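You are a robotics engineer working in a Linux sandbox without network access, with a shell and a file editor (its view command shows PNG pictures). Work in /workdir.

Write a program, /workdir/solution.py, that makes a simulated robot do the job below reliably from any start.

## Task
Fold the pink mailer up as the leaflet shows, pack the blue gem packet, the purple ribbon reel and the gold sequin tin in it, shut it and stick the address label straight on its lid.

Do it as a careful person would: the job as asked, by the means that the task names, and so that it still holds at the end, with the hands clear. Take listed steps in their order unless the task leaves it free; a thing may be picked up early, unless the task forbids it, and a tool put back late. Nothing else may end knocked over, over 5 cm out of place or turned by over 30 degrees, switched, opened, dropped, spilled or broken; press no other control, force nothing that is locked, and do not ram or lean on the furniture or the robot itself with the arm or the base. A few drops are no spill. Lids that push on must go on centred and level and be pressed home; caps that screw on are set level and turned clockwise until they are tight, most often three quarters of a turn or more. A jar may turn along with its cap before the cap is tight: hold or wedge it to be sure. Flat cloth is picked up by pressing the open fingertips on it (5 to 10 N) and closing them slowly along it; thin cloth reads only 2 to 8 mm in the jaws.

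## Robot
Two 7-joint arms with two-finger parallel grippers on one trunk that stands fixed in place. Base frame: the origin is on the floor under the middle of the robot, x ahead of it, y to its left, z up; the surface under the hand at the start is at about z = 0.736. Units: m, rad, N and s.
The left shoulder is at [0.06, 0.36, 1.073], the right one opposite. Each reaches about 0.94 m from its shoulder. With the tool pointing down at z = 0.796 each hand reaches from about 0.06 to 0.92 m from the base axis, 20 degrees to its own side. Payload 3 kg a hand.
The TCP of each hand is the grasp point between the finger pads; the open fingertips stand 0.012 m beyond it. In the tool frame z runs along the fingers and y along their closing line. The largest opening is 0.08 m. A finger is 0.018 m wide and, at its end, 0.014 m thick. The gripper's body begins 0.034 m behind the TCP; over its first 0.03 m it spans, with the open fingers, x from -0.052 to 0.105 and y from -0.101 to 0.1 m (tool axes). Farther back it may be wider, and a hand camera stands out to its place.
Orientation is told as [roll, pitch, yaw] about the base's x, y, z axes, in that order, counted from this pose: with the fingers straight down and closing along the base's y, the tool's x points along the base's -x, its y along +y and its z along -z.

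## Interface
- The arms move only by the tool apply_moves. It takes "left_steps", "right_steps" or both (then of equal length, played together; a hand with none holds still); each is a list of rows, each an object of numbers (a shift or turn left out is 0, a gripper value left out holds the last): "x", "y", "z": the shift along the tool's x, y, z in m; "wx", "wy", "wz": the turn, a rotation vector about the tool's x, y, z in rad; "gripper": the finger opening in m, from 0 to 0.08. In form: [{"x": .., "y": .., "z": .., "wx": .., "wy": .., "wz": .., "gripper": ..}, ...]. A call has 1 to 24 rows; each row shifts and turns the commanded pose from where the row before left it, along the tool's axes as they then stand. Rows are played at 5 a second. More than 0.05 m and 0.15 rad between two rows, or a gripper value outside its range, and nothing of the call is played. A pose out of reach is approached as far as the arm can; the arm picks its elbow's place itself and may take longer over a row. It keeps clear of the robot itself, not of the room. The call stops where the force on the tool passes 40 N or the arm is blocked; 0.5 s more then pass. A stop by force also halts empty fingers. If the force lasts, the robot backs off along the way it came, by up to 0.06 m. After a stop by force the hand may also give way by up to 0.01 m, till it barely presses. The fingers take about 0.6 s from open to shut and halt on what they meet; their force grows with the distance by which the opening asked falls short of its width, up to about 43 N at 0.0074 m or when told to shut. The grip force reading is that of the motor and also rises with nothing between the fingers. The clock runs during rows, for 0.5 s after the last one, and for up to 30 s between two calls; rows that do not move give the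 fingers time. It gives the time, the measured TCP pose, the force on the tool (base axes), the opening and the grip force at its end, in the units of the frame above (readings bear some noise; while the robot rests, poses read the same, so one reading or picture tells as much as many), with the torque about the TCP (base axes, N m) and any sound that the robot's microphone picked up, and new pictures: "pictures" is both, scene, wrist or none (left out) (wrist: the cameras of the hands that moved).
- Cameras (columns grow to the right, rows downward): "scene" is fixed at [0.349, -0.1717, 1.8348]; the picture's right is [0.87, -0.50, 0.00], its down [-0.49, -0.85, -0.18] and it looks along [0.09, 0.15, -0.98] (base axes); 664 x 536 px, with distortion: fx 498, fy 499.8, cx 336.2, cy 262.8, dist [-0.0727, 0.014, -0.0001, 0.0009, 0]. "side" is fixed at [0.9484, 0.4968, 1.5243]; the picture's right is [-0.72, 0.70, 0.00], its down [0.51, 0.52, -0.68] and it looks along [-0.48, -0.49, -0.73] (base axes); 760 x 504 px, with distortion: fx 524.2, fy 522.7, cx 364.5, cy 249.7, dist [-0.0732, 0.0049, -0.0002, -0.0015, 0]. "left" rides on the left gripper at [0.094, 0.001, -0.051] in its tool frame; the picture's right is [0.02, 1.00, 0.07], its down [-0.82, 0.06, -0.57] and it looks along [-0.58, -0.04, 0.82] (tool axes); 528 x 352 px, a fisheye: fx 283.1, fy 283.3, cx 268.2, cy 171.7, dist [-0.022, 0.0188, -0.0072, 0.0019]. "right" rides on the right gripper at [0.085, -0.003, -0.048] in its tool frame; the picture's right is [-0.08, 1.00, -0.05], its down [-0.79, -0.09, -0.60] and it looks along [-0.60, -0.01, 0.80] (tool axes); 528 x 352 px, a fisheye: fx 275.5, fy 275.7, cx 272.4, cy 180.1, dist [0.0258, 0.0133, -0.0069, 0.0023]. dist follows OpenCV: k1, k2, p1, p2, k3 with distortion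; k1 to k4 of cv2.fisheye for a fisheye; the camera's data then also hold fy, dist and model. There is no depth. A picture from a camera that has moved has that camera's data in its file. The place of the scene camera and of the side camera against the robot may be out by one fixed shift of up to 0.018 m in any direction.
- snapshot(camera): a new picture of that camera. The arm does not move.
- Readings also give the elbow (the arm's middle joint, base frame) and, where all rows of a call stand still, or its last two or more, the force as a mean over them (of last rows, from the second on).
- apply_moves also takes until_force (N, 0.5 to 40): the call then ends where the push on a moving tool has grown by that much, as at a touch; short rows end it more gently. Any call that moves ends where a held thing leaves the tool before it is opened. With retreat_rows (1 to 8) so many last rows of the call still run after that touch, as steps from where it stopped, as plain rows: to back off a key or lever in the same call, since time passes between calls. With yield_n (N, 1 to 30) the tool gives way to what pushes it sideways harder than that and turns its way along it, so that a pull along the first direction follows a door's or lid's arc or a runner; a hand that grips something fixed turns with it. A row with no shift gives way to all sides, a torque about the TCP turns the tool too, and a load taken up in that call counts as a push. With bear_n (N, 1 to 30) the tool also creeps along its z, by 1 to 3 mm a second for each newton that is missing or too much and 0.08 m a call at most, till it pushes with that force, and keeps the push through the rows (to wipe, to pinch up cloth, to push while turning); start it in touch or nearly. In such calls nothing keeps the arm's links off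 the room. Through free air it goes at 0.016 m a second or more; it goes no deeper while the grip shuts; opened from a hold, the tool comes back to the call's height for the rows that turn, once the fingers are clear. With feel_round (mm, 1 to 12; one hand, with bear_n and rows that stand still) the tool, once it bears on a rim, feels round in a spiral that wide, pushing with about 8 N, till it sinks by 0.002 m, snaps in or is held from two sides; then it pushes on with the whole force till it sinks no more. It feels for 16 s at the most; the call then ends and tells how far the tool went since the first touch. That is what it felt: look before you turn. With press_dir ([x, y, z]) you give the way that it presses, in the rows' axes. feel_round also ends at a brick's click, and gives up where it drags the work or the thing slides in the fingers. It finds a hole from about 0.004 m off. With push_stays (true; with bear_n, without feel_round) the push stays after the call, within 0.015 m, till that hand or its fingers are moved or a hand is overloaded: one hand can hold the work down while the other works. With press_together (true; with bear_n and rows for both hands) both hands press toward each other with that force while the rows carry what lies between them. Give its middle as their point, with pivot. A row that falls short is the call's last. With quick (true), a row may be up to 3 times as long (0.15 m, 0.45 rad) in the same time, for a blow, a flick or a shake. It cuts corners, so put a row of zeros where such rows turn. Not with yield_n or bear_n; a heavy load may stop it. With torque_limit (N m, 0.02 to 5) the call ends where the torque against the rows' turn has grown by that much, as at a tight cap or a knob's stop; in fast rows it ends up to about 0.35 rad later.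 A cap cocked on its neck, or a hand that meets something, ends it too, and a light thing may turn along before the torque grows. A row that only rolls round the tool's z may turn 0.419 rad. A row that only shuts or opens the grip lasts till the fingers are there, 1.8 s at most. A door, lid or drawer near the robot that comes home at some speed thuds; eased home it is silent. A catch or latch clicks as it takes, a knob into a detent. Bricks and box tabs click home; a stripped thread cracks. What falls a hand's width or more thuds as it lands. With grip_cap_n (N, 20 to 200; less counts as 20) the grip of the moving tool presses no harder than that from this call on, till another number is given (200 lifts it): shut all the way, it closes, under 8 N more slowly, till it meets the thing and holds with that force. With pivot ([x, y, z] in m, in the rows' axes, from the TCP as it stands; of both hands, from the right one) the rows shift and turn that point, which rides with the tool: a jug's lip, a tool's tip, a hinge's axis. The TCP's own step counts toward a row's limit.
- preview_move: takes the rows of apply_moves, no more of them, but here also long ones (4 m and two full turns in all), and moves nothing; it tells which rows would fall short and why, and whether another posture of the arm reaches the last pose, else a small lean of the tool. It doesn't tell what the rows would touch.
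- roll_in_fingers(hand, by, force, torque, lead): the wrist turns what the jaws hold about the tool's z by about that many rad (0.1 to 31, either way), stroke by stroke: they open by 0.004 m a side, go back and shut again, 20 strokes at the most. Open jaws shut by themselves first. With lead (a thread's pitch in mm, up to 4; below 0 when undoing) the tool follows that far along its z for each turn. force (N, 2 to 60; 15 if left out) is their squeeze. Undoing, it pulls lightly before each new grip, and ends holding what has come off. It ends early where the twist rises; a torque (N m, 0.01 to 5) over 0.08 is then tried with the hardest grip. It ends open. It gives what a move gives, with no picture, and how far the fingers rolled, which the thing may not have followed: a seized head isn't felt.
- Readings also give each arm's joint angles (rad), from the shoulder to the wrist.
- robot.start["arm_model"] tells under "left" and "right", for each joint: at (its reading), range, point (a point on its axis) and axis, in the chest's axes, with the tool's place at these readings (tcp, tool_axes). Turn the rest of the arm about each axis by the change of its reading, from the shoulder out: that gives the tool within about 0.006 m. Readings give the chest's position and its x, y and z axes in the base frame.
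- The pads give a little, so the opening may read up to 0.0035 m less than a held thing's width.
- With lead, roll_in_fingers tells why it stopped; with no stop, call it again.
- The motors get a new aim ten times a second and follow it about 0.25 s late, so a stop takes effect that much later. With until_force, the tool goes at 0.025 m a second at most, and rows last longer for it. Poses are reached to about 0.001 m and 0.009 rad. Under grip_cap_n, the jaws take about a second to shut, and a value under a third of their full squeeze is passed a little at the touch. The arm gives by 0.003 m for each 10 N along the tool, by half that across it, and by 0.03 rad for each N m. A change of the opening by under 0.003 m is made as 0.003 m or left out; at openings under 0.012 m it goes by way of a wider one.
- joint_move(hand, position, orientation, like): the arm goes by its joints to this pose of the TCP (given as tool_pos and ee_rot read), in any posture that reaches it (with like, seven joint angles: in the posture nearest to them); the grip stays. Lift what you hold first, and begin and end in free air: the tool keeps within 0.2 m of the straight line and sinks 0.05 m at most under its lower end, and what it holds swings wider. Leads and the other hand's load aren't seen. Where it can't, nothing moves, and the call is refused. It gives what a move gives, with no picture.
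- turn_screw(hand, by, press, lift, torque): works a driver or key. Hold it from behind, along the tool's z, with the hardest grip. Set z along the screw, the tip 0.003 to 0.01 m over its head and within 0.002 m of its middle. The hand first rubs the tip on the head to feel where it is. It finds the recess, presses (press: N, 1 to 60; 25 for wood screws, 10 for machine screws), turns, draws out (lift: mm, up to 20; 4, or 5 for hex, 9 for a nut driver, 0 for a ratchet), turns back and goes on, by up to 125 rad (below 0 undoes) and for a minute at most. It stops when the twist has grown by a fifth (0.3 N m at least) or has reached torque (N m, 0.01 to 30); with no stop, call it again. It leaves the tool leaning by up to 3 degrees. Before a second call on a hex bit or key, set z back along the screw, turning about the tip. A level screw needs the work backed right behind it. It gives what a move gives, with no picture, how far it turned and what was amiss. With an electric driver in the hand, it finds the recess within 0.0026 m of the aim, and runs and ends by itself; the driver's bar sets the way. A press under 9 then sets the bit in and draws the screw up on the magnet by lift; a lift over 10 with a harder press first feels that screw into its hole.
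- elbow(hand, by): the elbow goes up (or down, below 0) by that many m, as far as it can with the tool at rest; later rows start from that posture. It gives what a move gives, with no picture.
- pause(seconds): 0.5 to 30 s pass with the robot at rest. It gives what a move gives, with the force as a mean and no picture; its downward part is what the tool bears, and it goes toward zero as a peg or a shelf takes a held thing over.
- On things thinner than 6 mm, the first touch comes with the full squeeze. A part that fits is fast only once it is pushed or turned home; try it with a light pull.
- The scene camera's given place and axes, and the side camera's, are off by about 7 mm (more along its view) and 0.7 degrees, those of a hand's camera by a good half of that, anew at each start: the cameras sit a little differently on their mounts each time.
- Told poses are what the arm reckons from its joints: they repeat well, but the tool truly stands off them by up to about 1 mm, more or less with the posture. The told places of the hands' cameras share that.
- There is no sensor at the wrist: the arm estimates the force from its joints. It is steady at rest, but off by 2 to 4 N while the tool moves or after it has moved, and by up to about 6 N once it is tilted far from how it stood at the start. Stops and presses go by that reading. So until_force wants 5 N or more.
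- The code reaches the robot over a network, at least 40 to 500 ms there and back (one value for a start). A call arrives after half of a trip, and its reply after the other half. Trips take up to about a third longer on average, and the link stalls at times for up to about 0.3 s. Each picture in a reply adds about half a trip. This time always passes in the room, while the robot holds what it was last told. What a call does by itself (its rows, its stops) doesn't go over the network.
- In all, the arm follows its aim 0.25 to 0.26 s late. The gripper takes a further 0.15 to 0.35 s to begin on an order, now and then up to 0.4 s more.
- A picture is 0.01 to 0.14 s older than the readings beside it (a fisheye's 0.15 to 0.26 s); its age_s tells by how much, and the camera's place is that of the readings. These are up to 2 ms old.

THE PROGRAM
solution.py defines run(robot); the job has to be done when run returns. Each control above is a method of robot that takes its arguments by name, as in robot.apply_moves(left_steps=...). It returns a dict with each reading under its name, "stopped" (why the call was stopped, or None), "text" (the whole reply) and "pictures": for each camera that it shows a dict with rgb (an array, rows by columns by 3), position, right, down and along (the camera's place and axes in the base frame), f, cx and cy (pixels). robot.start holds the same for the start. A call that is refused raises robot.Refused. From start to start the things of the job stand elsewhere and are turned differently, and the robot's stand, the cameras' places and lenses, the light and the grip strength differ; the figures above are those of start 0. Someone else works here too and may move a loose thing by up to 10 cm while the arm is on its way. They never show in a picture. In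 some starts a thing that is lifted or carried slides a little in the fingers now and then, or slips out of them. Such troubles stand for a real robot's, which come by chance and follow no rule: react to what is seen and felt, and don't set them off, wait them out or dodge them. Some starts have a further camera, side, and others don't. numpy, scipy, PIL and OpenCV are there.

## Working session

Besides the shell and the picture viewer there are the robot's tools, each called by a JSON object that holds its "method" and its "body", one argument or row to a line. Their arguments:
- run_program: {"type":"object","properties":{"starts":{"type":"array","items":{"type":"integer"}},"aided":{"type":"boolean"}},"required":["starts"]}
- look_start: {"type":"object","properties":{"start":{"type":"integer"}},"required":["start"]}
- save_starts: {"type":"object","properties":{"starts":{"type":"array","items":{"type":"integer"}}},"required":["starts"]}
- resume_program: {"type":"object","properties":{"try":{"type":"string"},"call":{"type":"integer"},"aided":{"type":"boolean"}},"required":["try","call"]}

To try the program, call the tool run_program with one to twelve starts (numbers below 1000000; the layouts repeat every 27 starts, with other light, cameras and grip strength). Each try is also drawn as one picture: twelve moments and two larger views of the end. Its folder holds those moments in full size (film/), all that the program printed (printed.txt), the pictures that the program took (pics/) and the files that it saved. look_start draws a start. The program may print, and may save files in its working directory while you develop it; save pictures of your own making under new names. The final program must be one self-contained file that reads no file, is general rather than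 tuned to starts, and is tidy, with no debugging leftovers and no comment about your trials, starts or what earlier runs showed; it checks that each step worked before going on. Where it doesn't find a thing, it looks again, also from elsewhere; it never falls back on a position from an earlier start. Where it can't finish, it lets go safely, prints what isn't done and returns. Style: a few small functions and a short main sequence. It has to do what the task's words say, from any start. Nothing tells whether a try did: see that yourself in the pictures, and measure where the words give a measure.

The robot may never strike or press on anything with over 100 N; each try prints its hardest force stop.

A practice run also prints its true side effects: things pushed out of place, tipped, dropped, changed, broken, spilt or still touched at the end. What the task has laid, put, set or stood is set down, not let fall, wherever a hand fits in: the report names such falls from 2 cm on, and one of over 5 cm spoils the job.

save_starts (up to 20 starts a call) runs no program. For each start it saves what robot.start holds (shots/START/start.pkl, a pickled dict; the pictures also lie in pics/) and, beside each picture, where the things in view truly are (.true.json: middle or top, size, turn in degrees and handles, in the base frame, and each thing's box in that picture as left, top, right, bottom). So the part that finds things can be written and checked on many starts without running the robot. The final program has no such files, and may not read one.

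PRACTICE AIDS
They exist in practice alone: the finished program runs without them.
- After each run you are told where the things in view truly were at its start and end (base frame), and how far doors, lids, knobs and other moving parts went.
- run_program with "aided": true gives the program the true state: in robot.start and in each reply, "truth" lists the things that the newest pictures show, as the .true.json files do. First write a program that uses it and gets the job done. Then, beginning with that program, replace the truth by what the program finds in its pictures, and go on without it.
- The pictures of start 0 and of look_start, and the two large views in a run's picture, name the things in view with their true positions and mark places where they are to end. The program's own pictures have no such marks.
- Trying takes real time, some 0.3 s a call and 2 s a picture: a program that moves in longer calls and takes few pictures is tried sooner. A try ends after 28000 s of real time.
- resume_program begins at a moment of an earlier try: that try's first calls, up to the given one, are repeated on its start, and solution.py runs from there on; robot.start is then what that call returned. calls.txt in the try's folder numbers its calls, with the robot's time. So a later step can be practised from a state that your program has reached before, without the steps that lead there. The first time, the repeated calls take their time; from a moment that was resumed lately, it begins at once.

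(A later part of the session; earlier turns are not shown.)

{"method": "run_program", "body": {
  "starts": [28,33,61,63,39,42,45,46,47,51],
  "aided": true
}}

```text
start 28: the program ran to its end; ended at 55 s after 30 calls; force stops 0; side effects: none; picture: runs/091_start28/film.png
truly, at the start (base frame, m): pink mailer middle [0.533, 0.042, 0.745], turned -125.0 degrees; blue gem packet middle [0.558, 0.312, 0.751], turned -156.0 degrees; pink mailer inside top [0.536, 0.04, 0.747], turned -125.0 degrees; purple ribbon reel middle [0.384, 0.16, 0.751], turned 108.0 degrees; gold sequin tin middle [0.429, -0.326, 0.751], turned -64.0 degrees; address label middle [0.573, -0.403, 0.819], turned -93.0 degrees; pink mailer right lid wing middle [0.61, -0.132, 0.745], turned to 0.0 degrees (shut 90.0, open 0.0); pink mailer right back ear middle [0.538, -0.092, 0.745], turned to 0.0 degrees (shut 90.0, open 0.0); pink mailer left inner wall middle [0.638, 0.195, 0.745], turned to -0.0 degrees (shut 90.0, open 0.0); label feeder middle [0.621, -0.405, 0.781], turned -93.0 degrees; pink mailer left wall top middle [0.619, 0.168, 0.745], turned to -0.0 degrees (shut 90.0, open 0.0); pink mailer left outer wall middle [0.6, 0.14, 0.745], turned to -0.0 degrees (shut 90.0, open 0.0); pink mailer left front ear middle [0.527, 0.177, 0.745], turned to -0.0 degrees (shut 90.0, open 0.0); pink mailer lid middle [0.666, -0.05, 0.745], turned to -0.0 degrees (shut 90.0, open 0.0); pink mailer right inner wall middle [0.427, -0.111, 0.745], turned to -0.0 degrees (shut 90.0, open 0.0); pink mailer right wall top middle [0.446, -0.083, 0.745], turned to -0.0 degrees (shut 90.0, open 0.0)
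truly, at the end (base frame, m): pink mailer middle [0.533, 0.042, 0.745], turned -125.0 degrees; blue gem packet middle [0.558, 0.312, 0.751], turned -156.0 degrees; pink mailer inside top [0.536, 0.04, 0.747], turned -125.0 degrees; purple ribbon reel middle [0.384, 0.16, 0.751], turned 108.0 degrees; gold sequin tin middle [0.429, -0.326, 0.751], turned -64.0 degrees; address label middle [0.573, -0.403, 0.819], turned -93.0 degrees; pink mailer right inner wall middle [0.427, -0.111, 0.745], turned to -0.0 degrees (shut 90.0, open 0.0); pink mailer right wall top middle [0.446, -0.083, 0.745], turned to -0.0 degrees (shut 90.0, open 0.0); pink mailer right outer wall middle [0.465, -0.056, 0.745], turned to 0.0 degrees (shut 90.0, open 0.0); pink mailer right front ear middle [0.405, 0.0, 0.745], turned to 0.0 degrees (shut 90.0, open 0.0); pink mailer right back ear middle [0.538, -0.092, 0.745], turned to 0.0 degrees (shut 90.0, open 0.0); pink mailer left front ear middle [0.527, 0.177, 0.745], turned to 0.0 degrees (shut 90.0, open 0.0); pink mailer right lid wing middle [0.61, -0.132, 0.745], turned to 0.0 degrees (shut 90.0, open 0.0); pink mailer left inner wall middle [0.638, 0.195, 0.745], turned to -0.0 degrees (shut 90.0, open 0.0); pink mailer left wall top middle [0.62, 0.168, 0.745], turned to -0.0 degrees (shut 90.0, open 0.0); pink mailer left outer wall middle [0.6, 0.14, 0.745], turned to 0.0 degrees (shut 90.0, open 0.0)
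truly, parts that move: pink mailer right lid wing turns from 90 (shut) to 0 (open) degrees: 0 at the start, 0 to 0 on the way, 0 at the end; pink mailer right back ear turns from 90 (shut) to 0 (open) degrees: 0 at the start, 0 to 0 on the way, 0 at the end; pink mailer left inner wall turns from 90 (shut) to 0 (open) degrees: -0 at the start, -0 to -0 on the way, -0 at the end; pink mailer left wall top turns from 90 (shut) to 0 (open) degrees: -0 at the start, -0 to -0 on the way, -0 at the end; pink mailer left outer wall turns from 90 (shut) to 0 (open) degrees: -0 at the start, -0 to -0 on the way, 0 at the end; pink mailer left front ear turns from 90 (shut) to 0 (open) degrees: -0 at the start, -0 to -0 on the way, 0 at the end; pink mailer lid turns from 90 (shut) to 0 (open) degrees: -0 at the start, -0 to -0 on the way, -0 at the end; pink mailer right inner wall turns from 90 (shut) to 0 (open) degrees: -0 at the start, -0 to -0 on the way, -0 at the end

# survey @0: [!26 the right forearm leant on something, up to 118 N | stopped in row 5 (right hand] Not done: folding the mailer, packing it, shutting it, labelling it; stopped in row 5 (right hand): the arm was blocked (forearm on something outside); the commanded pose is now the measured one.
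[!30 the right forearm leant on something, up to 57 N | stopped in row 2 (right hand)] 
END [0.533, 0.042, 0.745] -125.0 ('cket', [-236, -134, 6], 0) ('reel', [-11, -190, 6], 0) (' tin', [361, 126, 6], 0) ('abel', [342, 288, 74], 0) 32.0 F=0 B=0 lid=-0 tuck=-0 lfe=0 lbe=0 lo=0 lt=-0 li=-0 rfe=0 rbe=0 ro=0 rt=-0 ri=-0 rw=0

start 33: the program ran to its end; ended at 578 s after 231 calls; force stops 3, the hardest at 45 N; side effects: none; picture: runs/091_start33/film.png
truly, at the start (base frame, m): pink mailer middle [0.555, 0.057, 0.744], turned -159.0 degrees; blue gem packet middle [0.532, 0.376, 0.751], turned 179.0 degrees; pink mailer inside top [0.556, 0.053, 0.746], turned -159.0 degrees; purple ribbon reel middle [0.636, 0.303, 0.751], turned -22.0 degrees; gold sequin tin middle [0.451, -0.402, 0.751], turned 130.0 degrees; address label middle [0.543, -0.385, 0.818], turned -99.0 degrees; pink mailer tuck flap middle [0.64, -0.166, 0.744], turned to -0.0 degrees (shut 90.0, open 0.0); pink mailer front wall middle [0.526, 0.134, 0.744], turned to 0.0 degrees (shut 90.0, open 0.0); pink mailer right lid wing middle [0.52, -0.13, 0.744], turned to 0.0 degrees (shut 90.0, open 0.0); pink mailer lid middle [0.612, -0.095, 0.744], turned to -0.0 degrees (shut 90.0, open 0.0); label feeder middle [0.591, -0.392, 0.78], turned -99.0 degrees; pink mailer right front ear middle [0.426, 0.094, 0.744], turned to -0.0 degrees (shut 90.0, open 0.0); pink mailer left front ear middle [0.626, 0.171, 0.744], turned to -0.0 degrees (shut 90.0, open 0.0); pink mailer left lid wing middle [0.705, -0.059, 0.744], turned to 0.0 degrees (shut 90.0, open 0.0); pink mailer back wall middle [0.584, -0.02, 0.744], turned to -0.0 degrees (shut 90.0, open 0.0); pink mailer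 right back ear middle [0.483, -0.056, 0.744], turned to 0.0 degrees (shut 90.0, open 0.0)
truly, at the end (base frame, m): pink mailer middle [0.569, 0.105, 0.744], turned -96.0 degrees; blue gem packet middle [0.532, 0.376, 0.751], turned 179.0 degrees; pink mailer inside top [0.573, 0.104, 0.746], turned -96.0 degrees; purple ribbon reel middle [0.65, 0.38, 0.751], turned -14.0 degrees; gold sequin tin middle [0.451, -0.402, 0.751], turned 130.0 degrees; address label middle [0.543, -0.385, 0.818], turned -99.0 degrees; label feeder middle [0.591, -0.392, 0.78], turned -99.0 degrees; pink mailer left inner wall middle [0.59, 0.289, 0.745], turned to 0.1 degrees (shut 90.0, open 0.0); pink mailer left front ear middle [0.546, 0.192, 0.776], turned to 91.6 degrees (shut 90.0, open 0.0); pink mailer left wall top middle [0.586, 0.256, 0.745], turned to 0.1 degrees (shut 90.0, open 0.0); pink mailer left outer wall middle [0.582, 0.223, 0.744], turned to 0.0 degrees (shut 90.0, open 0.0); pink mailer right inner wall middle [0.553, -0.035, 0.806], turned to 73.2 degrees (shut 90.0, open 0.0); pink mailer left lid wing middle [0.706, 0.189, 0.826], turned to 6.8 degrees (shut 90.0, open 0.0); pink mailer left back ear middle [0.633, 0.183, 0.781], turned to 90.7 degrees (shut 90.0, open 0.0); pink mailer right wall top middle [0.553, -0.04, 0.776], turned to 1.5 degrees (shut 90.0, open 0.0); pink mailer front wall middle [0.515, 0.111, 0.775], turned to 83.9 degrees (shut 90.0, open 0.0)
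truly, parts that move: pink mailer tuck flap turns from 90 (shut) to 0 (open) degrees: -0 at the start, -0 to 0.1 on the way, 0.1 at the end; pink mailer front wall turns from 90 (shut) to 0 (open) degrees: 0 at the start, 0 to 155.2 on the way, 83.9 at the end; pink mailer right lid wing turns from 90 (shut) to 0 (open) degrees: 0 at the start, 0 to 2.8 on the way, 2.8 at the end; pink mailer lid turns from 90 (shut) to 0 (open) degrees: -0 at the start, -1.1 to 0.4 on the way, -1.1 at the end; pink mailer right front ear turns from 90 (shut) to 0 (open) degrees: -0 at the start, -59.4 to 153.3 on the way, 91 at the end; pink mailer left front ear turns from 90 (shut) to 0 (open) degrees: -0 at the start, -59.4 to 154.5 on the way, 91.6 at the end; pink mailer left lid wing turns from 90 (shut) to 0 (open) degrees: 0 at the start, 0 to 6.8 on the way, 6.8 at the end; pink mailer back wall turns from 90 (shut) to 0 (open) degrees: -0 at the start, -0 to 86.8 on the way, 46.6 at the end

# survey @0: 
# room @28: goal[0.56  0.045]|ribbon reel w50.7|>[0.65 0.38]|down2.8|drag-48+69 1.7 1.6|
# F @73: pry-0.2 e0 F=18|pry-0.2 e2 F=44| F=18|fold F=149 lfe=-33 rfe=-33 19N|> F=93|
# ears r @99: pry-0.1 e0 rbe=25|pry-0.1 e1 rbe=51| rbe=22|fold rbe=150 2N|> rbe=89|sweep F=85 rfe=153|> rfe=91|
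# ears l @129: pry0.1 e0 lbe=25|pry0.1 e1 lbe=50| lbe=22|fold lbe=152 3N|> lbe=91|sweep lfe=154|> lfe=92|
# B @159: pry-0.2 e0 rt=13 ri=14|pry-0.2 e0 ri=33| rt=1 ri=13|up B=54 9N|hold B=86|
# side r @192: fold ro=7 rt=11 ri=133 1N|> ri=73|share0.59 <202 -7,1,-0.4>[!205 stopped in row 24 (right hand): F 40 N] up w2.9 lbe=117 lw=7 ro=61 rt=-1 ri=41 2N|rest B=69 ro=25 ri=66|share0.14 share0.66 <217 15,-0,0.2 ro38/25 ri21/66>
# roll r @217: in lbe=138 ro=51 rt=6 ri=110|[!222 stopped in row 8 (right hand): F 43 N] [!224 stopped in row 11 (right hand): F 45 N] Not done: folding the mailer, packing it, shutting it, labelling it; stopped in row 11 (right hand): the force on the tool passed its limit at 45 N (the readings are from after the stop); the commanded pose is now the measured one.

END [0.569, 0.105, 0.744] -96.0 ('cket', [-266, -65, 7], 0) ('reel', [-282, 52, 7], 0) (' tin', [517, -64, 7], 0) ('abel', [490, 25, 74], 0) -3.0 F=84 B=47 lid=-1 tuck=0 lo=0 lt=0 li=0 lw=7 ro=29 rt=2 ri=73 rw=3

start 61: the program ran to its end; ended at 1523 s after 665 calls; force stops 1, the hardest at 40 N; side effects: none; picture: runs/091_start61/film.png
truly, at the start (base frame, m): pink mailer middle [0.545, -0.05, 0.74], turned -103.0 degrees; blue gem packet middle [0.703, 0.177, 0.747], turned 46.0 degrees; pink mailer inside top [0.549, -0.051, 0.742], turned -103.0 degrees; purple ribbon reel middle [0.479, 0.23, 0.747], turned -104.0 degrees; gold sequin tin middle [0.475, -0.32, 0.747], turned 116.0 degrees; address label middle [0.62, -0.35, 0.814], turned -124.0 degrees; pink mailer left front ear middle [0.491, 0.073, 0.74], turned to -0.0 degrees (shut 90.0, open 0.0); pink mailer left wall top middle [0.58, 0.099, 0.74], turned to -0.0 degrees (shut 90.0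, open 0.0); pink mailer left inner wall middle [0.587, 0.131, 0.74], turned to -0.0 degrees (shut 90.0, open 0.0); pink mailer left outer wall middle [0.572, 0.066, 0.74], turned to -0.0 degrees (shut 90.0, open 0.0); label feeder middle [0.659, -0.377, 0.776], turned -124.0 degrees; pink mailer right inner wall middle [0.503, -0.231, 0.74], turned to -0.0 degrees (shut 90.0, open 0.0); pink mailer left back ear middle [0.648, 0.037, 0.74], turned to 0.0 degrees (shut 90.0, open 0.0); pink mailer front wall middle [0.466, -0.031, 0.74], turned to 0.0 degrees (shut 90.0, open 0.0); pink mailer right wall top middle [0.51, -0.198, 0.74], turned to -0.0 degrees (shut 90.0, open 0.0); pink mailer right back ear middle [0.599, -0.173, 0.74], turned to 0.0 degrees (shut 90.0, open 0.0)
truly, at the end (base frame, m): pink mailer middle [0.521, 0.046, 0.74], turned -93.0 degrees; blue gem packet middle [0.522, 0.017, 0.75], turned -3.0 degrees; pink mailer inside top [0.525, 0.046, 0.742], turned -93.0 degrees; purple ribbon reel middle [0.52, 0.073, 0.75], turned -89.0 degrees; gold sequin tin middle [0.517, 0.022, 0.765], turned 113.0 degrees; address label middle [0.522, 0.029, 0.801], turned -91.0 degrees; label feeder middle [0.659, -0.377, 0.776], turned -124.0 degrees; pink mailer right wall top middle [0.517, -0.039, 0.802], turned to 88.5 degrees (shut 90.0, open 0.0); pink mailer left wall top middle [0.526, 0.131, 0.801], turned to 90.3 degrees (shut 90.0, open 0.0); pink mailer right outer wall middle [0.516, -0.042, 0.771], turned to 89.5 degrees (shut 90.0, open 0.0); pink mailer right back ear middle [0.545, -0.04, 0.769], turned to 89.5 degrees (shut 90.0, open 0.0); pink mailer right lid wing middle [0.518, -0.03, 0.777], turned to 91.7 degrees (shut 90.0,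 open 0.0); pink mailer right inner wall middle [0.517, -0.035, 0.772], turned to 90.9 degrees (shut 90.0, open 0.0); pink mailer left outer wall middle [0.526, 0.135, 0.771], turned to 89.5 degrees (shut 90.0, open 0.0); pink mailer right front ear middle [0.487, -0.037, 0.77], turned to 89.4 degrees (shut 90.0, open 0.0); pink mailer left front ear middle [0.496, 0.133, 0.77], turned to 89.4 degrees (shut 90.0, open 0.0)
truly, parts that move: pink mailer left front ear turns from 90 (shut) to 0 (open) degrees: -0 at the start, -63.9 to 151.6 on the way, 89.4 at the end; pink mailer left wall top turns from 90 (shut) to 0 (open) degrees: -0 at the start, -2.2 to 91.9 on the way, 90.3 at the end; pink mailer left inner wall turns from 90 (shut) to 0 (open) degrees: -0 at the start, -0 to 140.9 on the way, 89 at the end; pink mailer left outer wall turns from 90 (shut) to 0 (open) degrees: -0 at the start, -0 to 90.5 on the way, 89.5 at the end; pink mailer right inner wall turns from 90 (shut) to 0 (open) degrees: -0 at the start, -0 to 140 on the way, 90.9 at the end; pink mailer left back ear turns from 90 (shut) to 0 (open) degrees: 0 at the start, 0 to 150.4 on the way, 89.5 at the end; pink mailer front wall turns from 90 (shut) to 0 (open) degrees: 0 at the start, 0 to 156.5 on the way, 89.3 at the end; pink mailer right wall top turns from 90 (shut) to 0 (open) degrees: -0 at the start, -2.3 to 89.9 on the way, 88.5 at the end

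# survey @0: 
# room @28: goal[0.51  0.045]|ribbon reel w52.4|>[0.48 0.38]|down3.2|gem packet w45.8|>[0.71 0.28]|down3.2|drag8+13 1.6 1.6|
# F @92: pry-0.0 e0 F=18|pry-0.0 e2 F=43| F=18|fold F=149 lfe=-33 rfe=-33 19N|> F=94|
# ears r @118: pry-0.0 e0 rbe=23|pry-0.0 e0 rbe=46| rbe=20|fold rbe=151 3N|> rbe=90|sweep F=87 rfe=153|> rfe=91|
# ears l @147: pry-0.2 e0 lbe=26|pry-0.2 e0 lbe=51| lbe=22|fold lbe=150 3N|> lbe=90|sweep lfe=152|> lfe=90|
# B @176: pry-0.2 e0 rt=14 ri=15|pry-0.2 e0 ri=32| rt=1 ri=12|up B=56 11N|hold B=86|
# side r @209: fold ro=6 rt=11 ri=132 4N|> ri=73|<219 1,2,-0.5>up w2.9 lbe=95 ro=1 rt=-2 ri=20 6N|rest ro=48 ri=44|
# roll r @230: in B=90 ro=90 rt=5 ri=90|down g31 lbe=102 rt=9 ri=140 2N|[!238 left tool] [!247 left tool] z19.5 lbe=90 rt=69 ri=106|[!257 heard: click] z17.6 rt=89 ri=90|anchor|
# side l @275: pry-0.4 e0 lt=14 li=15|pry-0.4 e0 li=30| lt=1 li=11|fold lo=6 lt=11 li=132 1N|> li=73|up w2.9 lo=85 lt=-2 li=20 5N|rest lo=48 li=43|
# roll l @304: in lo=90 lt=5 li=89|down g31 li=140 2N|[!320 left tool] [!323 stopped in row 1 (left hand): F 40 N] z18.5 lt=80 li=88|z18.6|z18.7 li=93|z19.1 lt=75|z19.2 li=98|z19.3|z19.2|z19.2 lt=72 li=102|z19.5|z19.5 li=108|[!436 heard: click] z17.4 lt=92 li=89|anchor|
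# gem @465: gem packet w45.6|down1.1|
# rib @495: ribbon reel w52.4|down1.8|
# seq @524: sequin tin w49.2|down6.8|
# wing l @553: wing lid=-7 lw=157|> lw=94|<569 -2,2,-0.1>
# wing r @574: <580 0,2,-1.0>wing rw=155|> rw=92|<590 0,3,-1.0>
# tuck @590: bent lid=-18 tuck=82|> lid=-4 tuck=48|<601 -0,2,-0.4>
# shut @601: over tuck=87| lid=15 tuck=115| lid=28 7N| lid=58 7N| lid=81 tuck=98 13N|[!609 left tool] press lid=92 tuck=88|press|
# label @619: w0.40|pin0.9|
END [0.521, 0.046, 0.74] -93.0 ('cket', [29, 3, 10], 0) ('reel', [-27, -2, 10], 0) (' tin', [24, -3, 25], 0) ('abel', [17, 2, 61], 3) 2.0 lw=94

start 63: the program ran to its end; ended at 195 s after 120 calls; force stops 1, the hardest at 47 N; side effects: none; picture: runs/091_start63/film.png
truly, at the start (base frame, m): pink mailer middle [0.648, -0.022, 0.735], turned -32.0 degrees; blue gem packet middle [0.583, 0.23, 0.742], turned -100.0 degrees; pink mailer inside top [0.65, -0.018, 0.736], turned -32.0 degrees; purple ribbon reel middle [0.491, -0.168, 0.742], turned -60.0 degrees; gold sequin tin middle [0.476, 0.348, 0.741], turned -130.0 degrees; address label middle [0.614, -0.337, 0.809], turned -84.0 degrees; label feeder middle [0.662, -0.332, 0.771], turned -84.0 degrees; pink mailer left back ear middle [0.598, 0.103, 0.735], turned to 0.0 degrees (shut 90.0, open 0.0); pink mailer left lid wing middle [0.648, 0.169, 0.735], turned to 0.0 degrees (shut 90.0, open 0.0); pink mailer left inner wall middle [0.489, 0.076, 0.735], turned to -0.0 degrees (shut 90.0, open 0.0); pink mailer left wall top middle [0.517, 0.058, 0.735], turned to -0.0 degrees (shut 90.0, open 0.0); pink mailer left outer wall middle [0.546, 0.041, 0.735], turned to -0.0 degrees (shut 90.0, open 0.0); pink mailer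 front wall middle [0.605, -0.091, 0.735], turned to 0.0 degrees (shut 90.0, open 0.0); pink mailer right front ear middle [0.697, -0.146, 0.735], turned to -0.0 degrees (shut 90.0, open 0.0); pink mailer back wall middle [0.691, 0.048, 0.735], turned to -0.0 degrees (shut 90.0, open 0.0); pink mailer lid middle [0.733, 0.117, 0.735], turned to -0.0 degrees (shut 90.0, open 0.0)
truly, at the end (base frame, m): pink mailer middle [0.544, 0.082, 0.735], turned -79.0 degrees; blue gem packet middle [0.71, 0.365, 0.742], turned -87.0 degrees; pink mailer inside top [0.547, 0.083, 0.736], turned -79.0 degrees; purple ribbon reel middle [0.491, -0.241, 0.742], turned -69.0 degrees; gold sequin tin middle [0.471, 0.42, 0.741], turned -120.0 degrees; address label middle [0.614, -0.337, 0.809], turned -84.0 degrees; label feeder middle [0.662, -0.332, 0.771], turned -84.0 degrees; pink mailer left inner wall middle [0.508, 0.265, 0.735], turned to -0.1 degrees (shut 90.0, open 0.0); pink mailer left wall top middle [0.514, 0.232, 0.735], turned to 0.1 degrees (shut 90.0, open 0.0); pink mailer left outer wall middle [0.521, 0.199, 0.735], turned to 0.0 degrees (shut 90.0, open 0.0); pink mailer right inner wall middle [0.579, -0.1, 0.735], turned to 0.0 degrees (shut 90.0, open 0.0); pink mailer left back ear middle [0.602, 0.203, 0.735], turned to 0.1 degrees (shut 90.0, open 0.0); pink mailer right wall top middle [0.573, -0.068, 0.735], turned to 0.0 degrees (shut 90.0, open 0.0); pink mailer left front ear middle [0.444, 0.172, 0.735], turned to 0.0 degrees (shut 90.0, open 0.0); pink mailer left lid wing middle [0.684, 0.211, 0.735], turned to 0.1 degrees (shut 90.0, open 0.0); pink mailer right front ear middle [0.485, -0.039, 0.735], turned to 0.0 degrees (shut 90.0, open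 0.0)
truly, parts that move: pink mailer left back ear turns from 90 (shut) to 0 (open) degrees: 0 at the start, 0 to 0.1 on the way, 0.1 at the end; pink mailer left lid wing turns from 90 (shut) to 0 (open) degrees: 0 at the start, 0 to 0.1 on the way, 0.1 at the end; pink mailer left inner wall turns from 90 (shut) to 0 (open) degrees: -0 at the start, -0.1 to 0.1 on the way, -0.1 at the end; pink mailer left wall top turns from 90 (shut) to 0 (open) degrees: -0 at the start, -0 to 0.1 on the way, 0.1 at the end; pink mailer left outer wall turns from 90 (shut) to 0 (open) degrees: -0 at the start, -0 to 0.4 on the way, 0 at the end; pink mailer front wall turns from 90 (shut) to 0 (open) degrees: 0 at the start, 0 to 0 on the way, -0 at the end; pink mailer right front ear turns from 90 (shut) to 0 (open) degrees: -0 at the start, -0 to 0.9 on the way, 0 at the end; pink mailer back wall turns from 90 (shut) to 0 (open) degrees: -0 at the start, -0 to -0 on the way, 0 at the end

# survey @0: 
# room @28: goal[0.53 0.09]|ribbon reel w51.6|>[ 0.49 -0.24]|down3.0|sequin tin w49.0|>[0.47 0.42]|down2.7|gem packet w44.2|>[0.71 0.36]|down3.3|[!113 stopped in row 3 (left hand): F 47 N] Not done: folding the mailer, packing it, shutting it, labelling it; stopped in row 3 (left hand): the force on the tool passed its limit at 47 N (the readings are from after the stop); the commanded pose is now the measured one.

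END [0.544, 0.082, 0.735] -79.0 ('cket', [-246, 217, 7], 0) ('reel', [307, -114, 7], 0) (' tin', [-346, -7, 6], 0) ('abel', [425, -11, 74], 0) -5.0 F=-0 B=0 lid=-0 tuck=0 lfe=0 lbe=0 lo=0 lt=0 li=-0 lw=0 rfe=0 rbe=0 ro=-0 rt=0 ri=0 rw=0

start 39: the program ran to its end; ended at 1306 s after 574 calls; force stops 1, the hardest at 40 N; side effects: none; picture: runs/091_start39/film.png
truly, at the start (base frame, m): pink mailer middle [0.578, 0.033, 0.737], turned -48.0 degrees; blue gem packet middle [0.44, 0.292, 0.743], turned -65.0 degrees; pink mailer inside top [0.581, 0.036, 0.738], turned -48.0 degrees; purple ribbon reel middle [0.549, 0.233, 0.744], turned -53.0 degrees; gold sequin tin middle [0.586, -0.214, 0.743], turned -53.0 degrees; address label middle [0.676, -0.336, 0.811], turned -96.0 degrees; pink mailer left lid wing middle [0.633, 0.216, 0.737], turned to 0.0 degrees (shut 90.0, open 0.0); pink mailer left back ear middle [0.566, 0.167, 0.737], turned to 0.0 degrees (shut 90.0, open 0.0); pink mailer lid middle [0.699, 0.142, 0.737], turned to -0.0 degrees (shut 90.0, open 0.0); pink mailer right front ear middle [0.59, -0.1, 0.737], turned to -0.0 degrees (shut 90.0, open 0.0); pink mailer back wall middle [0.639, 0.088, 0.737], turned to -0.0 degrees (shut 90.0, open 0.0); pink mailer left outer wall middle [0.499, 0.122, 0.737], turned to -0.0 degrees (shut 90.0, open 0.0); pink mailer left wall top middle [0.476, 0.147, 0.737], turned to -0.0 degrees (shut 90.0, open 0.0); pink mailer left inner wall middle [0.454, 0.172, 0.737], turned to -0.0 degrees (shut 90.0, open 0.0); pink mailer tuck flap middle [0.756, 0.193, 0.737], turned to -0.0 degrees (shut 90.0, open 0.0); pink mailer front wall middle [0.518, -0.021, 0.737], turned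 to 0.0 degrees (shut 90.0, open 0.0)
truly, at the end (base frame, m): pink mailer middle [0.568, 0.106, 0.737], turned -91.0 degrees; blue gem packet middle [0.571, 0.078, 0.746], turned 0.0 degrees; pink mailer inside top [0.572, 0.106, 0.738], turned -91.0 degrees; purple ribbon reel middle [0.565, 0.137, 0.747], turned -30.0 degrees; address label middle [0.568, 0.087, 0.797], turned -91.0 degrees; pink mailer left wall top middle [0.57, 0.191, 0.798], turned to 90.0 degrees (shut 90.0, open 0.0); pink mailer left front ear middle [0.541, 0.192, 0.766], turned to 89.4 degrees (shut 90.0, open 0.0); pink mailer left outer wall middle [0.57, 0.195, 0.768], turned to 89.5 degrees (shut 90.0, open 0.0); pink mailer left lid wing middle [0.571, 0.182, 0.773], turned to 94.3 degrees (shut 90.0, open 0.0); pink mailer left inner wall middle [0.57, 0.188, 0.768], turned to 89.3 degrees (shut 90.0, open 0.0); pink mailer left back ear middle [0.598, 0.191, 0.766], turned to 89.5 degrees (shut 90.0, open 0.0); label feeder middle [0.724, -0.341, 0.773], turned -96.0 degrees; pink mailer lid middle [0.569, 0.106, 0.796], turned to 91.5 degrees (shut 90.0, open 0.0); pink mailer front wall middle [0.516, 0.107, 0.767], turned to 89.3 degrees (shut 90.0, open 0.0); pink mailer tuck flap middle [0.519, 0.107, 0.766], turned to 88.1 degrees (shut 90.0, open 0.0); pink mailer right wall top middle [0.567, 0.021, 0.798], turned to 90.2 degrees (shut 90.0, open 0.0)
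truly, parts that move: pink mailer left lid wing turns from 90 (shut) to 0 (open) degrees: 0 at the start, 0 to 158 on the way, 94.3 at the end; pink mailer left back ear turns from 90 (shut) to 0 (open) degrees: 0 at the start, 0 to 149.8 on the way, 89.5 at the end; pink mailer lid turns from 90 (shut) to 0 (open) degrees: -0 at the start, -18.5 to 91.5 on the way, 91.5 at the end; pink mailer right front ear turns from 90 (shut) to 0 (open) degrees: -0 at the start, -62.9 to 151.9 on the way, 89.4 at the end; pink mailer back wall turns from 90 (shut) to 0 (open) degrees: -0 at the start, -0 to 91.2 on the way, 91.1 at the end; pink mailer left outer wall turns from 90 (shut) to 0 (open) degrees: -0 at the start, -0 to 90.5 on the way, 89.5 at the end; pink mailer left wall top turns from 90 (shut) to 0 (open) degrees: -0 at the start, -2.3 to 91.5 on the way, 90 at the end; pink mailer left inner wall turns from 90 (shut) to 0 (open) degrees: -0 at the start, -0 to 141.1 on the way, 89.3 at the end

# survey @0: 
# room @28: goal[0.55  0.105]|gem packet w45.7|>[0.44 0.44]|down3.2|ribbon reel w47.9|>[0.57 0.44]|down3.1|drag21-42 1.6 2.0|
# F @94: pry0.1 e0 F=15|pry0.1 e2 F=41| F=16|fold F=149 lfe=-33 rfe=-33 20N|> F=94|
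# ears r @120: pry0.2 e0 rbe=25|pry0.2 e1 rbe=48| rbe=21|fold rbe=149 4N|> rbe=89|sweep F=86 rfe=152|> rfe=90|
# ears l @151: pry-0.3 e0 lbe=25|pry-0.3 e0 lbe=51| lbe=22|fold lbe=150 3N|> lbe=90|sweep lfe=154|> lfe=91|
# B @180: pry-0.0 e1 rt=14 ri=14|pry-0.0 e1 ri=32| rt=1 ri=12|up B=47 7N|hold B=86|<214 -0,3,-0.6>
# side r @214: fold ro=6 rt=11 ri=133 3N|> ri=73|share0.61 <224 -7,2,-0.8>trim2|<228 1,2,0.2>up w2.9 ro=1 rt=-2 ri=21 1N|rest ro=47 ri=44|
# roll r @238: in ro=90 rt=5 ri=91|down g30 lbe=96 rt=12 ri=139 2N|[!248 left tool] [!252 left tool] z19.7 lbe=90 rt=70 ri=106|[!264 heard: click] z17.5 rt=90 ri=90|anchor|
# side l @284: pry-0.3 e0 lt=14 li=14|pry-0.3 e0 li=31| lt=1 li=12|fold lo=7 lt=11 li=132 5N|> li=73|up w2.9 lo=86 lt=-2 li=20 8N|rest lo=48 li=43|<313 2,2,0.4>
# roll l @313: in lo=90 lt=5 li=90|down g30 li=139 7N|[!321 left tool] [!328 left tool] [!334 stopped in row 2 (left hand): F 40 N] z19.9 lt=65 li=109|z19.5 lt=70|[!344 left tool] [!346 heard: click] z17.3 lt=92 li=89|<363 0,2,0.6>anchor F=89 B=89|<374 -1,2,0.5>
# gem @374: gem packet w45.5|down1.0|<403 -0,2,0.1>
# rib @403: ribbon reel w47.5|down2.4|<433 -0,2,-0.1>
# seq @433: sequin tin w43.0|down6.7|<462 0,2,0.1>
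# wing l @462: <468 0,3,0.7>wing lid=-7 lw=158|> lw=95|<478 -1,3,1.1><483 0,2,0.2>
# wing r @483: <489 -0,2,-0.1>wing rw=156|> rw=92|<499 0,2,-0.0>
# tuck @499: bent lid=-17 tuck=82|> lid=-5 tuck=48|<510 0,2,-0.1>
# shut @510: over tuck=86| lid=16 tuck=114| lid=28 6N| lid=57 7N| lid=79 tuck=102 13N|press lid=87 tuck=92|[!519 left tool] press lid=92 tuck=88|<524 -0,2,-0.3><528 -0,2,-0.1>
# label @528: w0.50|pin1.1|
END [0.568, 0.106, 0.737] -91.0 ('cket', [28, 3, 9], 0) ('reel', [-31, -4, 10], 0) (' tin', [25, -4, 25], 0) ('abel', [19, 0, 60], 3) 0.0 lw=94

start 42: the program ran to its end; ended at 1345 s after 569 calls; force stops 0; side effects: none; picture: runs/091_start42/film.png
truly, at the start (base frame, m): pink mailer middle [0.526, -0.018, 0.74], turned -92.0 degrees; blue gem packet middle [0.582, 0.26, 0.748], turned -102.0 degrees; pink mailer inside top [0.53, -0.018, 0.742], turned -92.0 degrees; purple ribbon reel middle [0.324, 0.202, 0.747], turned 98.0 degrees; gold sequin tin middle [0.605, -0.264, 0.746], turned -97.0 degrees; address label middle [0.654, -0.375, 0.814], turned -94.0 degrees; pink mailer right inner wall middle [0.521, -0.204, 0.74], turned to -0.0 degrees (shut 90.0, open 0.0); label feeder middle [0.702, -0.379, 0.776], turned -94.0 degrees; pink mailer right wall top middle [0.522, -0.171, 0.74], turned to -0.0 degrees (shut 90.0, open 0.0); pink mailer right outer wall middle [0.523, -0.137, 0.74], turned to -0.0 degrees (shut 90.0, open 0.0); pink mailer left inner wall middle [0.532, 0.168, 0.74], turned to -0.0 degrees (shut 90.0, open 0.0); pink mailer left wall top middle [0.531, 0.135, 0.74], turned to -0.0 degrees (shut 90.0, open 0.0); pink mailer right back ear middle [0.604, -0.128, 0.74], turned to 0.0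 degrees (shut 90.0, open 0.0); pink mailer left front ear middle [0.449, 0.092, 0.74], turned to -0.0 degrees (shut 90.0, open 0.0); pink mailer left outer wall middle [0.53, 0.101, 0.74], turned to -0.0 degrees (shut 90.0, open 0.0); pink mailer right front ear middle [0.443, -0.123, 0.74], turned to -0.0 degrees (shut 90.0, open 0.0)
truly, at the end (base frame, m): pink mailer middle [0.514, 0.044, 0.74], turned -94.0 degrees; blue gem packet middle [0.514, 0.018, 0.751], turned 176.0 degrees; pink mailer inside top [0.518, 0.043, 0.742], turned -94.0 degrees; purple ribbon reel middle [0.513, 0.073, 0.75], turned 94.0 degrees; gold sequin tin middle [0.511, 0.019, 0.767], turned -70.0 degrees; address label middle [0.515, 0.024, 0.801], turned -90.0 degrees; pink mailer right wall top middle [0.509, -0.041, 0.802], turned to 87.5 degrees (shut 90.0, open 0.0); label feeder middle [0.702, -0.379, 0.776], turned -94.0 degrees; pink mailer left wall top middle [0.519, 0.129, 0.801], turned to 89.7 degrees (shut 90.0, open 0.0); pink mailer right outer wall middle [0.509, -0.045, 0.771], turned to 89.5 degrees (shut 90.0, open 0.0); pink mailer right back ear middle [0.537, -0.043, 0.769], turned to 89.5 degrees (shut 90.0, open 0.0); pink mailer right inner wall middle [0.509, -0.038, 0.772], turned to 91.8 degrees (shut 90.0, open 0.0); pink mailer right lid wing middle [0.511, -0.032, 0.777], turned to 93.7 degrees (shut 90.0, open 0.0); pink mailer right front ear middle [0.48, -0.04, 0.77], turned to 89.4 degrees (shut 90.0, open 0.0); pink mailer left outer wall middle [0.52, 0.132, 0.771], turned to 89.5 degrees (shut 90.0, open 0.0); pink mailer left front ear middle [0.49, 0.13, 0.77], turned to 89.4 degrees (shut 90.0, open 0.0)
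truly, parts that move: pink mailer right inner wall turns from 90 (shut) to 0 (open) degrees: -0 at the start, -0 to 139.4 on the way, 91.8 at the end; pink mailer right wall top turns from 90 (shut) to 0 (open) degrees: -0 at the start, -2.2 to 89.6 on the way, 87.5 at the end; pink mailer right outer wall turns from 90 (shut) to 0 (open) degrees: -0 at the start, -0.3 to 90.5 on the way, 89.5 at the end; pink mailer left inner wall turns from 90 (shut) to 0 (open) degrees: -0 at the start, -0 to 141 on the way, 89.6 at the end; pink mailer left wall top turns from 90 (shut) to 0 (open) degrees: -0 at the start, -2.3 to 91.3 on the way, 89.7 at the end; pink mailer right back ear turns from 90 (shut) to 0 (open) degrees: 0 at the start, 0 to 147.6 on the way, 89.5 at the end; pink mailer left front ear turns from 90 (shut) to 0 (open) degrees: -0 at the start, -54 to 153.1 on the way, 89.4 at the end; pink mailer left outer wall turns from 90 (shut) to 0 (open) degrees: -0 at the start, -0 to 90.5 on the way, 89.5 at the end

# survey @0: 
# room @29: goal[0.5   0.045]|gem packet w43.6|>[0.66 0.35]|down3.4|drag20+2 2.0 1.4|
# F @71: pry-0.3 e0 F=22|pry-0.3 e2 F=47| F=20|fold F=149 lfe=-32 rfe=-32 16N|> F=92|
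# ears r @97: pry-0.7 e0 rbe=26|pry-0.7 e1 rbe=50| rbe=22|fold rbe=148 1N|> rbe=88|sweep F=86 rfe=152|> rfe=90|
# ears l @127: pry-0.1 e0 lbe=25|pry-0.1 e0 lbe=49| lbe=22|fold lbe=151 3N|> lbe=91|sweep lfe=153|> lfe=91|
# B @156: pry-0.6 e0 rt=14 ri=14|pry-0.6 e1 ri=32| rt=1 ri=12|up B=55 7N|hold B=84|trim-2|
# side r @196: fold ro=5 rt=11 ri=131 1N|> B=88 lbe=94 ri=73|trim2|<212 1,1,-0.4>up w3.0 ro=1 rt=-2 ri=22 3N|rest ro=46 ri=45|
# roll r @223: in lbe=99 ro=90 rt=5 ri=90|down g31 rt=10 ri=139 2N|z19.2 lbe=90 rt=70 ri=106|[!245 left tool] [!252 heard: click] z17.5 rt=85 ri=95|anchor ri=91|
# side l @268: pry-0.2 e0 lt=14 li=15|pry-0.2 e0 li=33| lt=1 li=13|fold lo=7 lt=11 li=133 2N|> li=74|up w3.0 lo=86 lt=-2 li=20 5N|rest lo=48 li=43|
# roll l @297: in lo=90 lt=5 li=90|down g31 li=139 rt=89 5N|z19.2 lt=70 li=104|[!319 left tool] [!321 heard: click] z17.4 lt=91 li=89|anchor F=89|
# gem @347: gem packet w43.6|down1.5|
# rib @378: missed|missed|ribbon reel w48.5|down4.2|
# seq @426: sequin tin w43.6|down7.8|
# wing l @456: <462 -0,2,0.5>wing lid=-7 lw=160|> lw=95|<472 -0,3,0.0><477 0,2,0.3>
# wing r @477: <483 -0,2,-0.1>wing rw=158|> rw=94|<493 0,2,-0.1>
# tuck @493: bent lid=-17 tuck=82|> lid=-4 tuck=48|<504 0,2,-0.4>
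# shut @504: over tuck=87| lid=15 tuck=114| lid=28 7N|[!510 left tool]  lid=60 8N| lid=83 tuck=97 12N|press lid=92 tuck=88|press|
# label @523: w0.70|pin-0.1|
END [0.514, 0.044, 0.74] -94.0 ('cket', [26, 2, 11], 0) ('reel', [-29, -3, 10], 0) (' tin', [25, -1, 27], 0) ('abel', [20, 2, 61], 3) 4.0 lw=95 rw=94

start 45: the program ran to its end; ended at 1429 s after 591 calls; force stops 1, the hardest at 40 N; side effects: none; picture: runs/091_start45/film.png
truly, at the start (base frame, m): pink mailer middle [0.391, -0.017, 0.74], turned -94.0 degrees; blue gem packet middle [0.441, 0.283, 0.747], turned -132.0 degrees; pink mailer inside top [0.395, -0.018, 0.742], turned -94.0 degrees; purple ribbon reel middle [0.578, 0.132, 0.747], turned 93.0 degrees; gold sequin tin middle [0.461, -0.262, 0.747], turned 133.0 degrees; address label middle [0.634, -0.308, 0.814], turned -69.0 degrees; label feeder middle [0.678, -0.29, 0.776], turned -69.0 degrees; pink mailer left lid wing middle [0.56, 0.072, 0.74], turned to 0.0 degrees (shut 90.0, open 0.0); pink mailer left back ear middle [0.478, 0.085, 0.74], turned to 0.0 degrees (shut 90.0, open 0.0); pink mailer left inner wall middle [0.403, 0.168, 0.74], turned to -0.0 degrees (shut 90.0, open 0.0); pink mailer left wall top middle [0.401, 0.135, 0.74], turned to -0.0 degrees (shut 90.0, open 0.0); pink mailer left outer wall middle [0.399, 0.101, 0.74], turned to -0.0 degrees (shut 90.0, open 0.0); pink mailer right lid wing middle [0.547, -0.126, 0.74], turned to 0.0 degrees (shut 90.0, open 0.0); pink mailer lid middle [0.553, -0.027, 0.74], turned to -0.0 degrees (shut 90.0, open 0.0); pink mailer tuck flap middle [0.63, -0.032, 0.74], turned to -0.0 degrees (shut 90.0, open 0.0); pink mailer back wall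 middle [0.473, -0.022, 0.74], turned to -0.0 degrees (shut 90.0, open 0.0)
truly, at the end (base frame, m): pink mailer middle [0.457, 0.056, 0.74], turned -91.0 degrees; blue gem packet middle [0.46, 0.028, 0.75], turned 180.0 degrees; pink mailer inside top [0.461, 0.056, 0.742], turned -91.0 degrees; purple ribbon reel middle [0.457, 0.088, 0.75], turned 108.0 degrees; gold sequin tin middle [0.456, 0.034, 0.766], turned 132.0 degrees; address label middle [0.461, 0.037, 0.801], turned -92.0 degrees; label feeder middle [0.678, -0.29, 0.776], turned -69.0 degrees; pink mailer left wall top middle [0.459, 0.142, 0.801], turned to 90.0 degrees (shut 90.0, open 0.0); pink mailer right wall top middle [0.455, -0.029, 0.801], turned to 87.8 degrees (shut 90.0, open 0.0); pink mailer left outer wall middle [0.46, 0.145, 0.771], turned to 89.5 degrees (shut 90.0, open 0.0); pink mailer left back ear middle [0.488, 0.141, 0.769], turned to 89.5 degrees (shut 90.0, open 0.0); pink mailer left lid wing middle [0.461, 0.132, 0.777], turned to 93.7 degrees (shut 90.0, open 0.0); pink mailer left inner wall middle [0.459, 0.138, 0.772], turned to 89.3 degrees (shut 90.0, open 0.0); pink mailer left front ear middle [0.43, 0.142, 0.77], turned to 89.4 degrees (shut 90.0, open 0.0); pink mailer right back ear middle [0.484, -0.029, 0.769], turned to 89.5 degrees (shut 90.0, open 0.0); pink mailer right outer wall middle [0.455, -0.032, 0.771], turned to 89.5 degrees (shut 90.0, open 0.0)
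truly, parts that move: pink mailer left lid wing turns from 90 (shut) to 0 (open) degrees: 0 at the start, 0 to 157.8 on the way, 93.7 at the end; pink mailer left back ear turns from 90 (shut) to 0 (open) degrees: 0 at the start, -0.1 to 149.6 on the way, 89.5 at the end; pink mailer left inner wall turns from 90 (shut) to 0 (open) degrees: -0 at the start, -0 to 140.6 on the way, 89.3 at the end; pink mailer left wall top turns from 90 (shut) to 0 (open) degrees: -0 at the start, -2.3 to 91.3 on the way, 90 at the end; pink mailer left outer wall turns from 90 (shut) to 0 (open) degrees: -0 at the start, -0 to 90.5 on the way, 89.5 at the end; pink mailer right lid wing turns from 90 (shut) to 0 (open) degrees: 0 at the start, -1.4 to 154.6 on the way, 91.4 at the end; pink mailer lid turns from 90 (shut) to 0 (open) degrees: -0 at the start, -17.9 to 91.5 on the way, 91.5 at the end; pink mailer tuck flap turns from 90 (shut) to 0 (open) degrees: -0 at the start, -0 to 116 on the way, 88.1 at the end

# survey @0: 
# room @29: goal[0.45 0.06]|gem packet w43.2|>[0.44 0.39]|down3.0|ribbon reel w49.0|>[0.67 0.26]|down3.6|drag18+4 2.0 1.4|
# F @95: pry-0.5 e0 F=17|pry-0.5 e2 F=42| F=17|fold F=149 lfe=-31 rfe=-31 18N|> F=93|
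# ears r @122: pry-0.5 e0 rbe=26|pry-0.5 e2 rbe=50| rbe=22|fold rbe=149 1N|> rbe=89|sweep F=87 rfe=151|> rfe=90|
# ears l @153: pry0.1 e0 lbe=25|pry0.1 e1 lbe=49| lbe=22|fold lbe=150 1N|> lbe=90|sweep lfe=152|> lfe=91|
# B @183: pry-0.5 e1 rt=13 ri=15|pry-0.5 e1 ri=31| rt=1 ri=12|up B=54 8N|<209 0,2,0.2>hold B=84|<218 1,2,-0.5>trim-2|
# side r @222: fold ro=4 rt=12 ri=131 2N|> B=88 ri=72|up w2.9 rt=-2 ri=21 5N|rest lbe=94 ro=47 ri=45|
# roll r @242: in ro=90 rt=5 ri=91|down g32 rt=9 ri=139 2N|[!253 left tool] [!259 left tool] z19.3 lbe=89 rt=70 ri=104|[!268 heard: click] z17.1 rt=90 ri=90|anchor|<287 0,2,0.2>
# side l @287: pry0.0 e0 lt=14 li=15|pry0.0 e0 li=33| lt=1 li=13|fold lo=6 lt=11 li=133 1N|> li=74|up w2.9 lo=86 lt=-2 li=20 5N|rest lo=48 li=43|<317 1,2,0.4>
# roll l @317: in lo=90 lt=5 li=90|down g30 li=140 3N|[!325 left tool] [!332 left tool] z19.5 lt=72 li=101|[!341 stopped in row 1 (left hand): F 40 N] z19.7|z20.0 li=109|[!370 heard: click] z17.6 lt=91 li=89|anchor|<389 1,2,-0.5>
# gem @394: gem packet w43.2|down1.3|
# rib @423: ribbon reel w49.0|down3.9|<452 1,2,0.2>
# seq @452: sequin tin w49.0|down8.1|<481 1,2,0.4>
# wing l @481: wing lid=-7 lw=158|> lw=94|<497 0,3,0.1><502 0,2,-0.4>
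# wing r @502: <508 1,3,0.1>wing rw=155|> rw=92|<518 0,3,-0.7>
# tuck @518: bent lid=-18 tuck=82|> lid=-5 tuck=48|[!525 right hand short: row 4 (row 4: the arm would meet the other arm; short by 0.01 ] <529 0,2,-0.5>
# shut @529: over tuck=87| lid=13 tuck=113| lid=29 7N| lid=57 8N| lid=80 tuck=98 13N|press lid=92 tuck=88|press|<543 1,2,0.1>
# label @547: w0.40|pin0.6|
END [0.457, 0.056, 0.74] -91.0 ('cket', [28, 3, 10], 0) ('reel', [-32, -1, 10], 0) (' tin', [22, -1, 26], 0) ('abel', [19, 4, 61], 3) -1.0 lw=94

start 46: the program ran to its end; ended at 1249 s after 599 calls; force stops 4, the hardest at 41 N; side effects: none; picture: runs/091_start46/film.png
truly, at the start (base frame, m): pink mailer middle [0.461, -0.071, 0.734], turned -57.0 degrees; blue gem packet middle [0.386, -0.305, 0.741], turned 139.0 degrees; pink mailer inside top [0.465, -0.069, 0.736], turned -57.0 degrees; purple ribbon reel middle [0.377, 0.307, 0.74], turned -34.0 degrees; gold sequin tin middle [0.54, 0.347, 0.741], turned 87.0 degrees; address label middle [0.497, -0.369, 0.808], turned -126.0 degrees; label feeder middle [0.536, -0.397, 0.77], turned -126.0 degrees; pink mailer left lid wing middle [0.544, 0.101, 0.734], turned to 0.0 degrees (shut 90.0, open 0.0); pink mailer right inner wall middle [0.563, -0.227, 0.734], turned to -0.0 degrees (shut 90.0, open 0.0); pink mailer left back ear middle [0.471, 0.063, 0.734], turned to 0.0 degrees (shut 90.0, open 0.0); pink mailer right wall top middle [0.545, -0.199, 0.734], turned to -0.0 degrees (shut 90.0, open 0.0); pink mailer right outer wall middle [0.526, -0.171, 0.734], turned to -0.0 degrees (shut 90.0, open 0.0); pink mailer right front ear middle [0.452, -0.205, 0.734], turned to -0.0 degrees (shut 90.0,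 open 0.0); pink mailer lid middle [0.598, 0.018, 0.734], turned to -0.0 degrees (shut 90.0, open 0.0); pink mailer left inner wall middle [0.36, 0.085, 0.734], turned to -0.0 degrees (shut 90.0, open 0.0); pink mailer left wall top middle [0.378, 0.057, 0.734], turned to -0.0 degrees (shut 90.0, open 0.0)
truly, at the end (base frame, m): pink mailer middle [0.489, 0.047, 0.734], turned -93.0 degrees; blue gem packet middle [0.489, 0.012, 0.744], turned 177.0 degrees; pink mailer inside top [0.493, 0.046, 0.736], turned -93.0 degrees; purple ribbon reel middle [0.489, 0.075, 0.743], turned -31.0 degrees; gold sequin tin middle [0.485, 0.021, 0.761], turned 87.0 degrees; address label middle [0.491, 0.027, 0.795], turned -92.0 degrees; label feeder middle [0.535, -0.399, 0.77], turned -125.0 degrees; pink mailer right wall top middle [0.485, -0.038, 0.795], turned to 87.7 degrees (shut 90.0, open 0.0); pink mailer left wall top middle [0.494, 0.132, 0.795], turned to 89.1 degrees (shut 90.0, open 0.0); pink mailer right outer wall middle [0.484, -0.042, 0.765], turned to 89.5 degrees (shut 90.0, open 0.0); pink mailer right back ear middle [0.513, -0.04, 0.763], turned to 89.5 degrees (shut 90.0, open 0.0); pink mailer right lid wing middle [0.487, -0.029, 0.771], turned to 92.6 degrees (shut 90.0, open 0.0); pink mailer right inner wall middle [0.485, -0.035, 0.766], turned to 91.6 degrees (shut 90.0, open 0.0); pink mailer left outer wall middle [0.494, 0.135, 0.765], turned to 89.5 degrees (shut 90.0, open 0.0); pink mailer left back ear middle [0.522, 0.13, 0.763], turned to 89.5 degrees (shut 90.0, open 0.0); pink mailer right front ear middle [0.455, -0.037, 0.764], turned to 89.4 degrees (shut 90.0, open 0.0)
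truly, parts that move: pink mailer left lid wing turns from 90 (shut) to 0 (open) degrees: 0 at the start, 0 to 156.9 on the way, 92.8 at the end; pink mailer right inner wall turns from 90 (shut) to 0 (open) degrees: -0 at the start, -0 to 139.1 on the way, 91.6 at the end; pink mailer left back ear turns from 90 (shut) to 0 (open) degrees: 0 at the start, -0.1 to 149.5 on the way, 89.5 at the end; pink mailer right wall top turns from 90 (shut) to 0 (open) degrees: -0 at the start, -2.3 to 89.3 on the way, 87.7 at the end; pink mailer right outer wall turns from 90 (shut) to 0 (open) degrees: -0 at the start, -0.3 to 90.5 on the way, 89.5 at the end; pink mailer right front ear turns from 90 (shut) to 0 (open) degrees: -0 at the start, -53.5 to 153.2 on the way, 89.4 at the end; pink mailer lid turns from 90 (shut) to 0 (open) degrees: -0 at the start, -17.5 to 91.5 on the way, 91.5 at the end; pink mailer left inner wall turns from 90 (shut) to 0 (open) degrees: -0 at the start, -0 to 140.9 on the way, 90.2 at the end

# survey @0: 
# room @29: goal[0.48  0.045]|sequin tin w45.5|>[0.54 0.38]|down2.8|missed|ribbon reel w49.0|>[0.44 0.38]|down2.8|drag11-33 1.6 1.4|
# F @105: pry-0.3 e0 F=17|[!116 stopped in row 5 (left hand): F 40 N] pry-0.3 e3 F=40| F=15|fold F=147 lfe=-28 rfe=-28 14N|> F=92 rfe=-54|
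# ears r @134: pry-0.2 e0 rfe=-29 rbe=26|pry-0.2 e1 rbe=50| rbe=22|fold rbe=149 2N|> rbe=89|sweep F=88 rfe=153|> rfe=90|
# ears l @165: pry-0.0 e0 lbe=24|pry-0.0 e1 lbe=48| lbe=21|fold lbe=150 1N|> lbe=89|sweep lfe=149|> lfe=88|
# B @195: pry-0.4 e1 rt=13 ri=14|pry-0.4 e1 ri=33| rt=1 ri=13|up B=55 11N|hold B=83|trim-4 B=87|
# side r @235: fold ro=6 rt=12 ri=132 2N|> ri=72|trim2|up w2.9 lbe=94 ro=1 rt=-2 ri=21 3N|rest ro=47 ri=45|
# roll r @262: in ro=88 rt=6 ri=92|down g32 rt=10 ri=139 2N|[!270 left tool] [!283 stopped in row 3 (right hand): F 40 N] z20.4 lbe=89 rt=60 ri=114|[!285 left tool] z19.3 rt=69 ri=106|[!297 stopped in row 7 (right hand): F 40 N] [!299 heard: click] z17.4 rt=89 ri=91|anchor|
# side l @318: pry-0.1 e1 lt=13 li=14|pry-0.1 e1 li=33| lt=1 li=13|fold lo=6 lt=11 li=132 2N|> li=72|up w2.9 lo=84 lt=-2 li=22 3N|rest lo=47 li=45|
# roll l @348: in lo=90 lt=5 li=89|down g30 lt=9 li=140 3N|z19.4 lt=71 li=103|[!370 left tool] [!376 heard: click | stopped in row 1 (left hand): F 41 N] z17.4 lt=90 li=90|anchor|
# gem @398: gem packet w41.6|down1.7|
# rib @427: ribbon reel w48.7|down4.2|
# seq @456: sequin tin w45.5|down8.2|
# wing l @485: wing lid=-6 lw=157|> lw=93|<501 -1,2,0.1>
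# wing r @506: wing rw=156|> rw=93|<522 0,2,-0.7>
# tuck @522: bent lid=-17 tuck=82|> lid=-4 tuck=48|[!529 right hand short: row 4 (row 4: the arm would meet the other arm; short by 0.005] 
# shut @533: over tuck=87| lid=17 tuck=114| lid=28 7N|[!539 left tool]  lid=60 10N| lid=84 tuck=95 9N|press lid=92 tuck=88|press|
# label @554: w0.30|pin0.0 B=91|
END [0.489, 0.047, 0.734] -93.0 ('cket', [35, 2, 10], 0) ('reel', [-28, -1, 9], 0) (' tin', [26, -3, 27], 0) ('abel', [20, 3, 61], 3) 1.0

start 47: the program ran to its end; ended at 1261 s after 578 calls; force stops 1, the hardest at 40 N; side effects: none; picture: runs/091_start47/film.png
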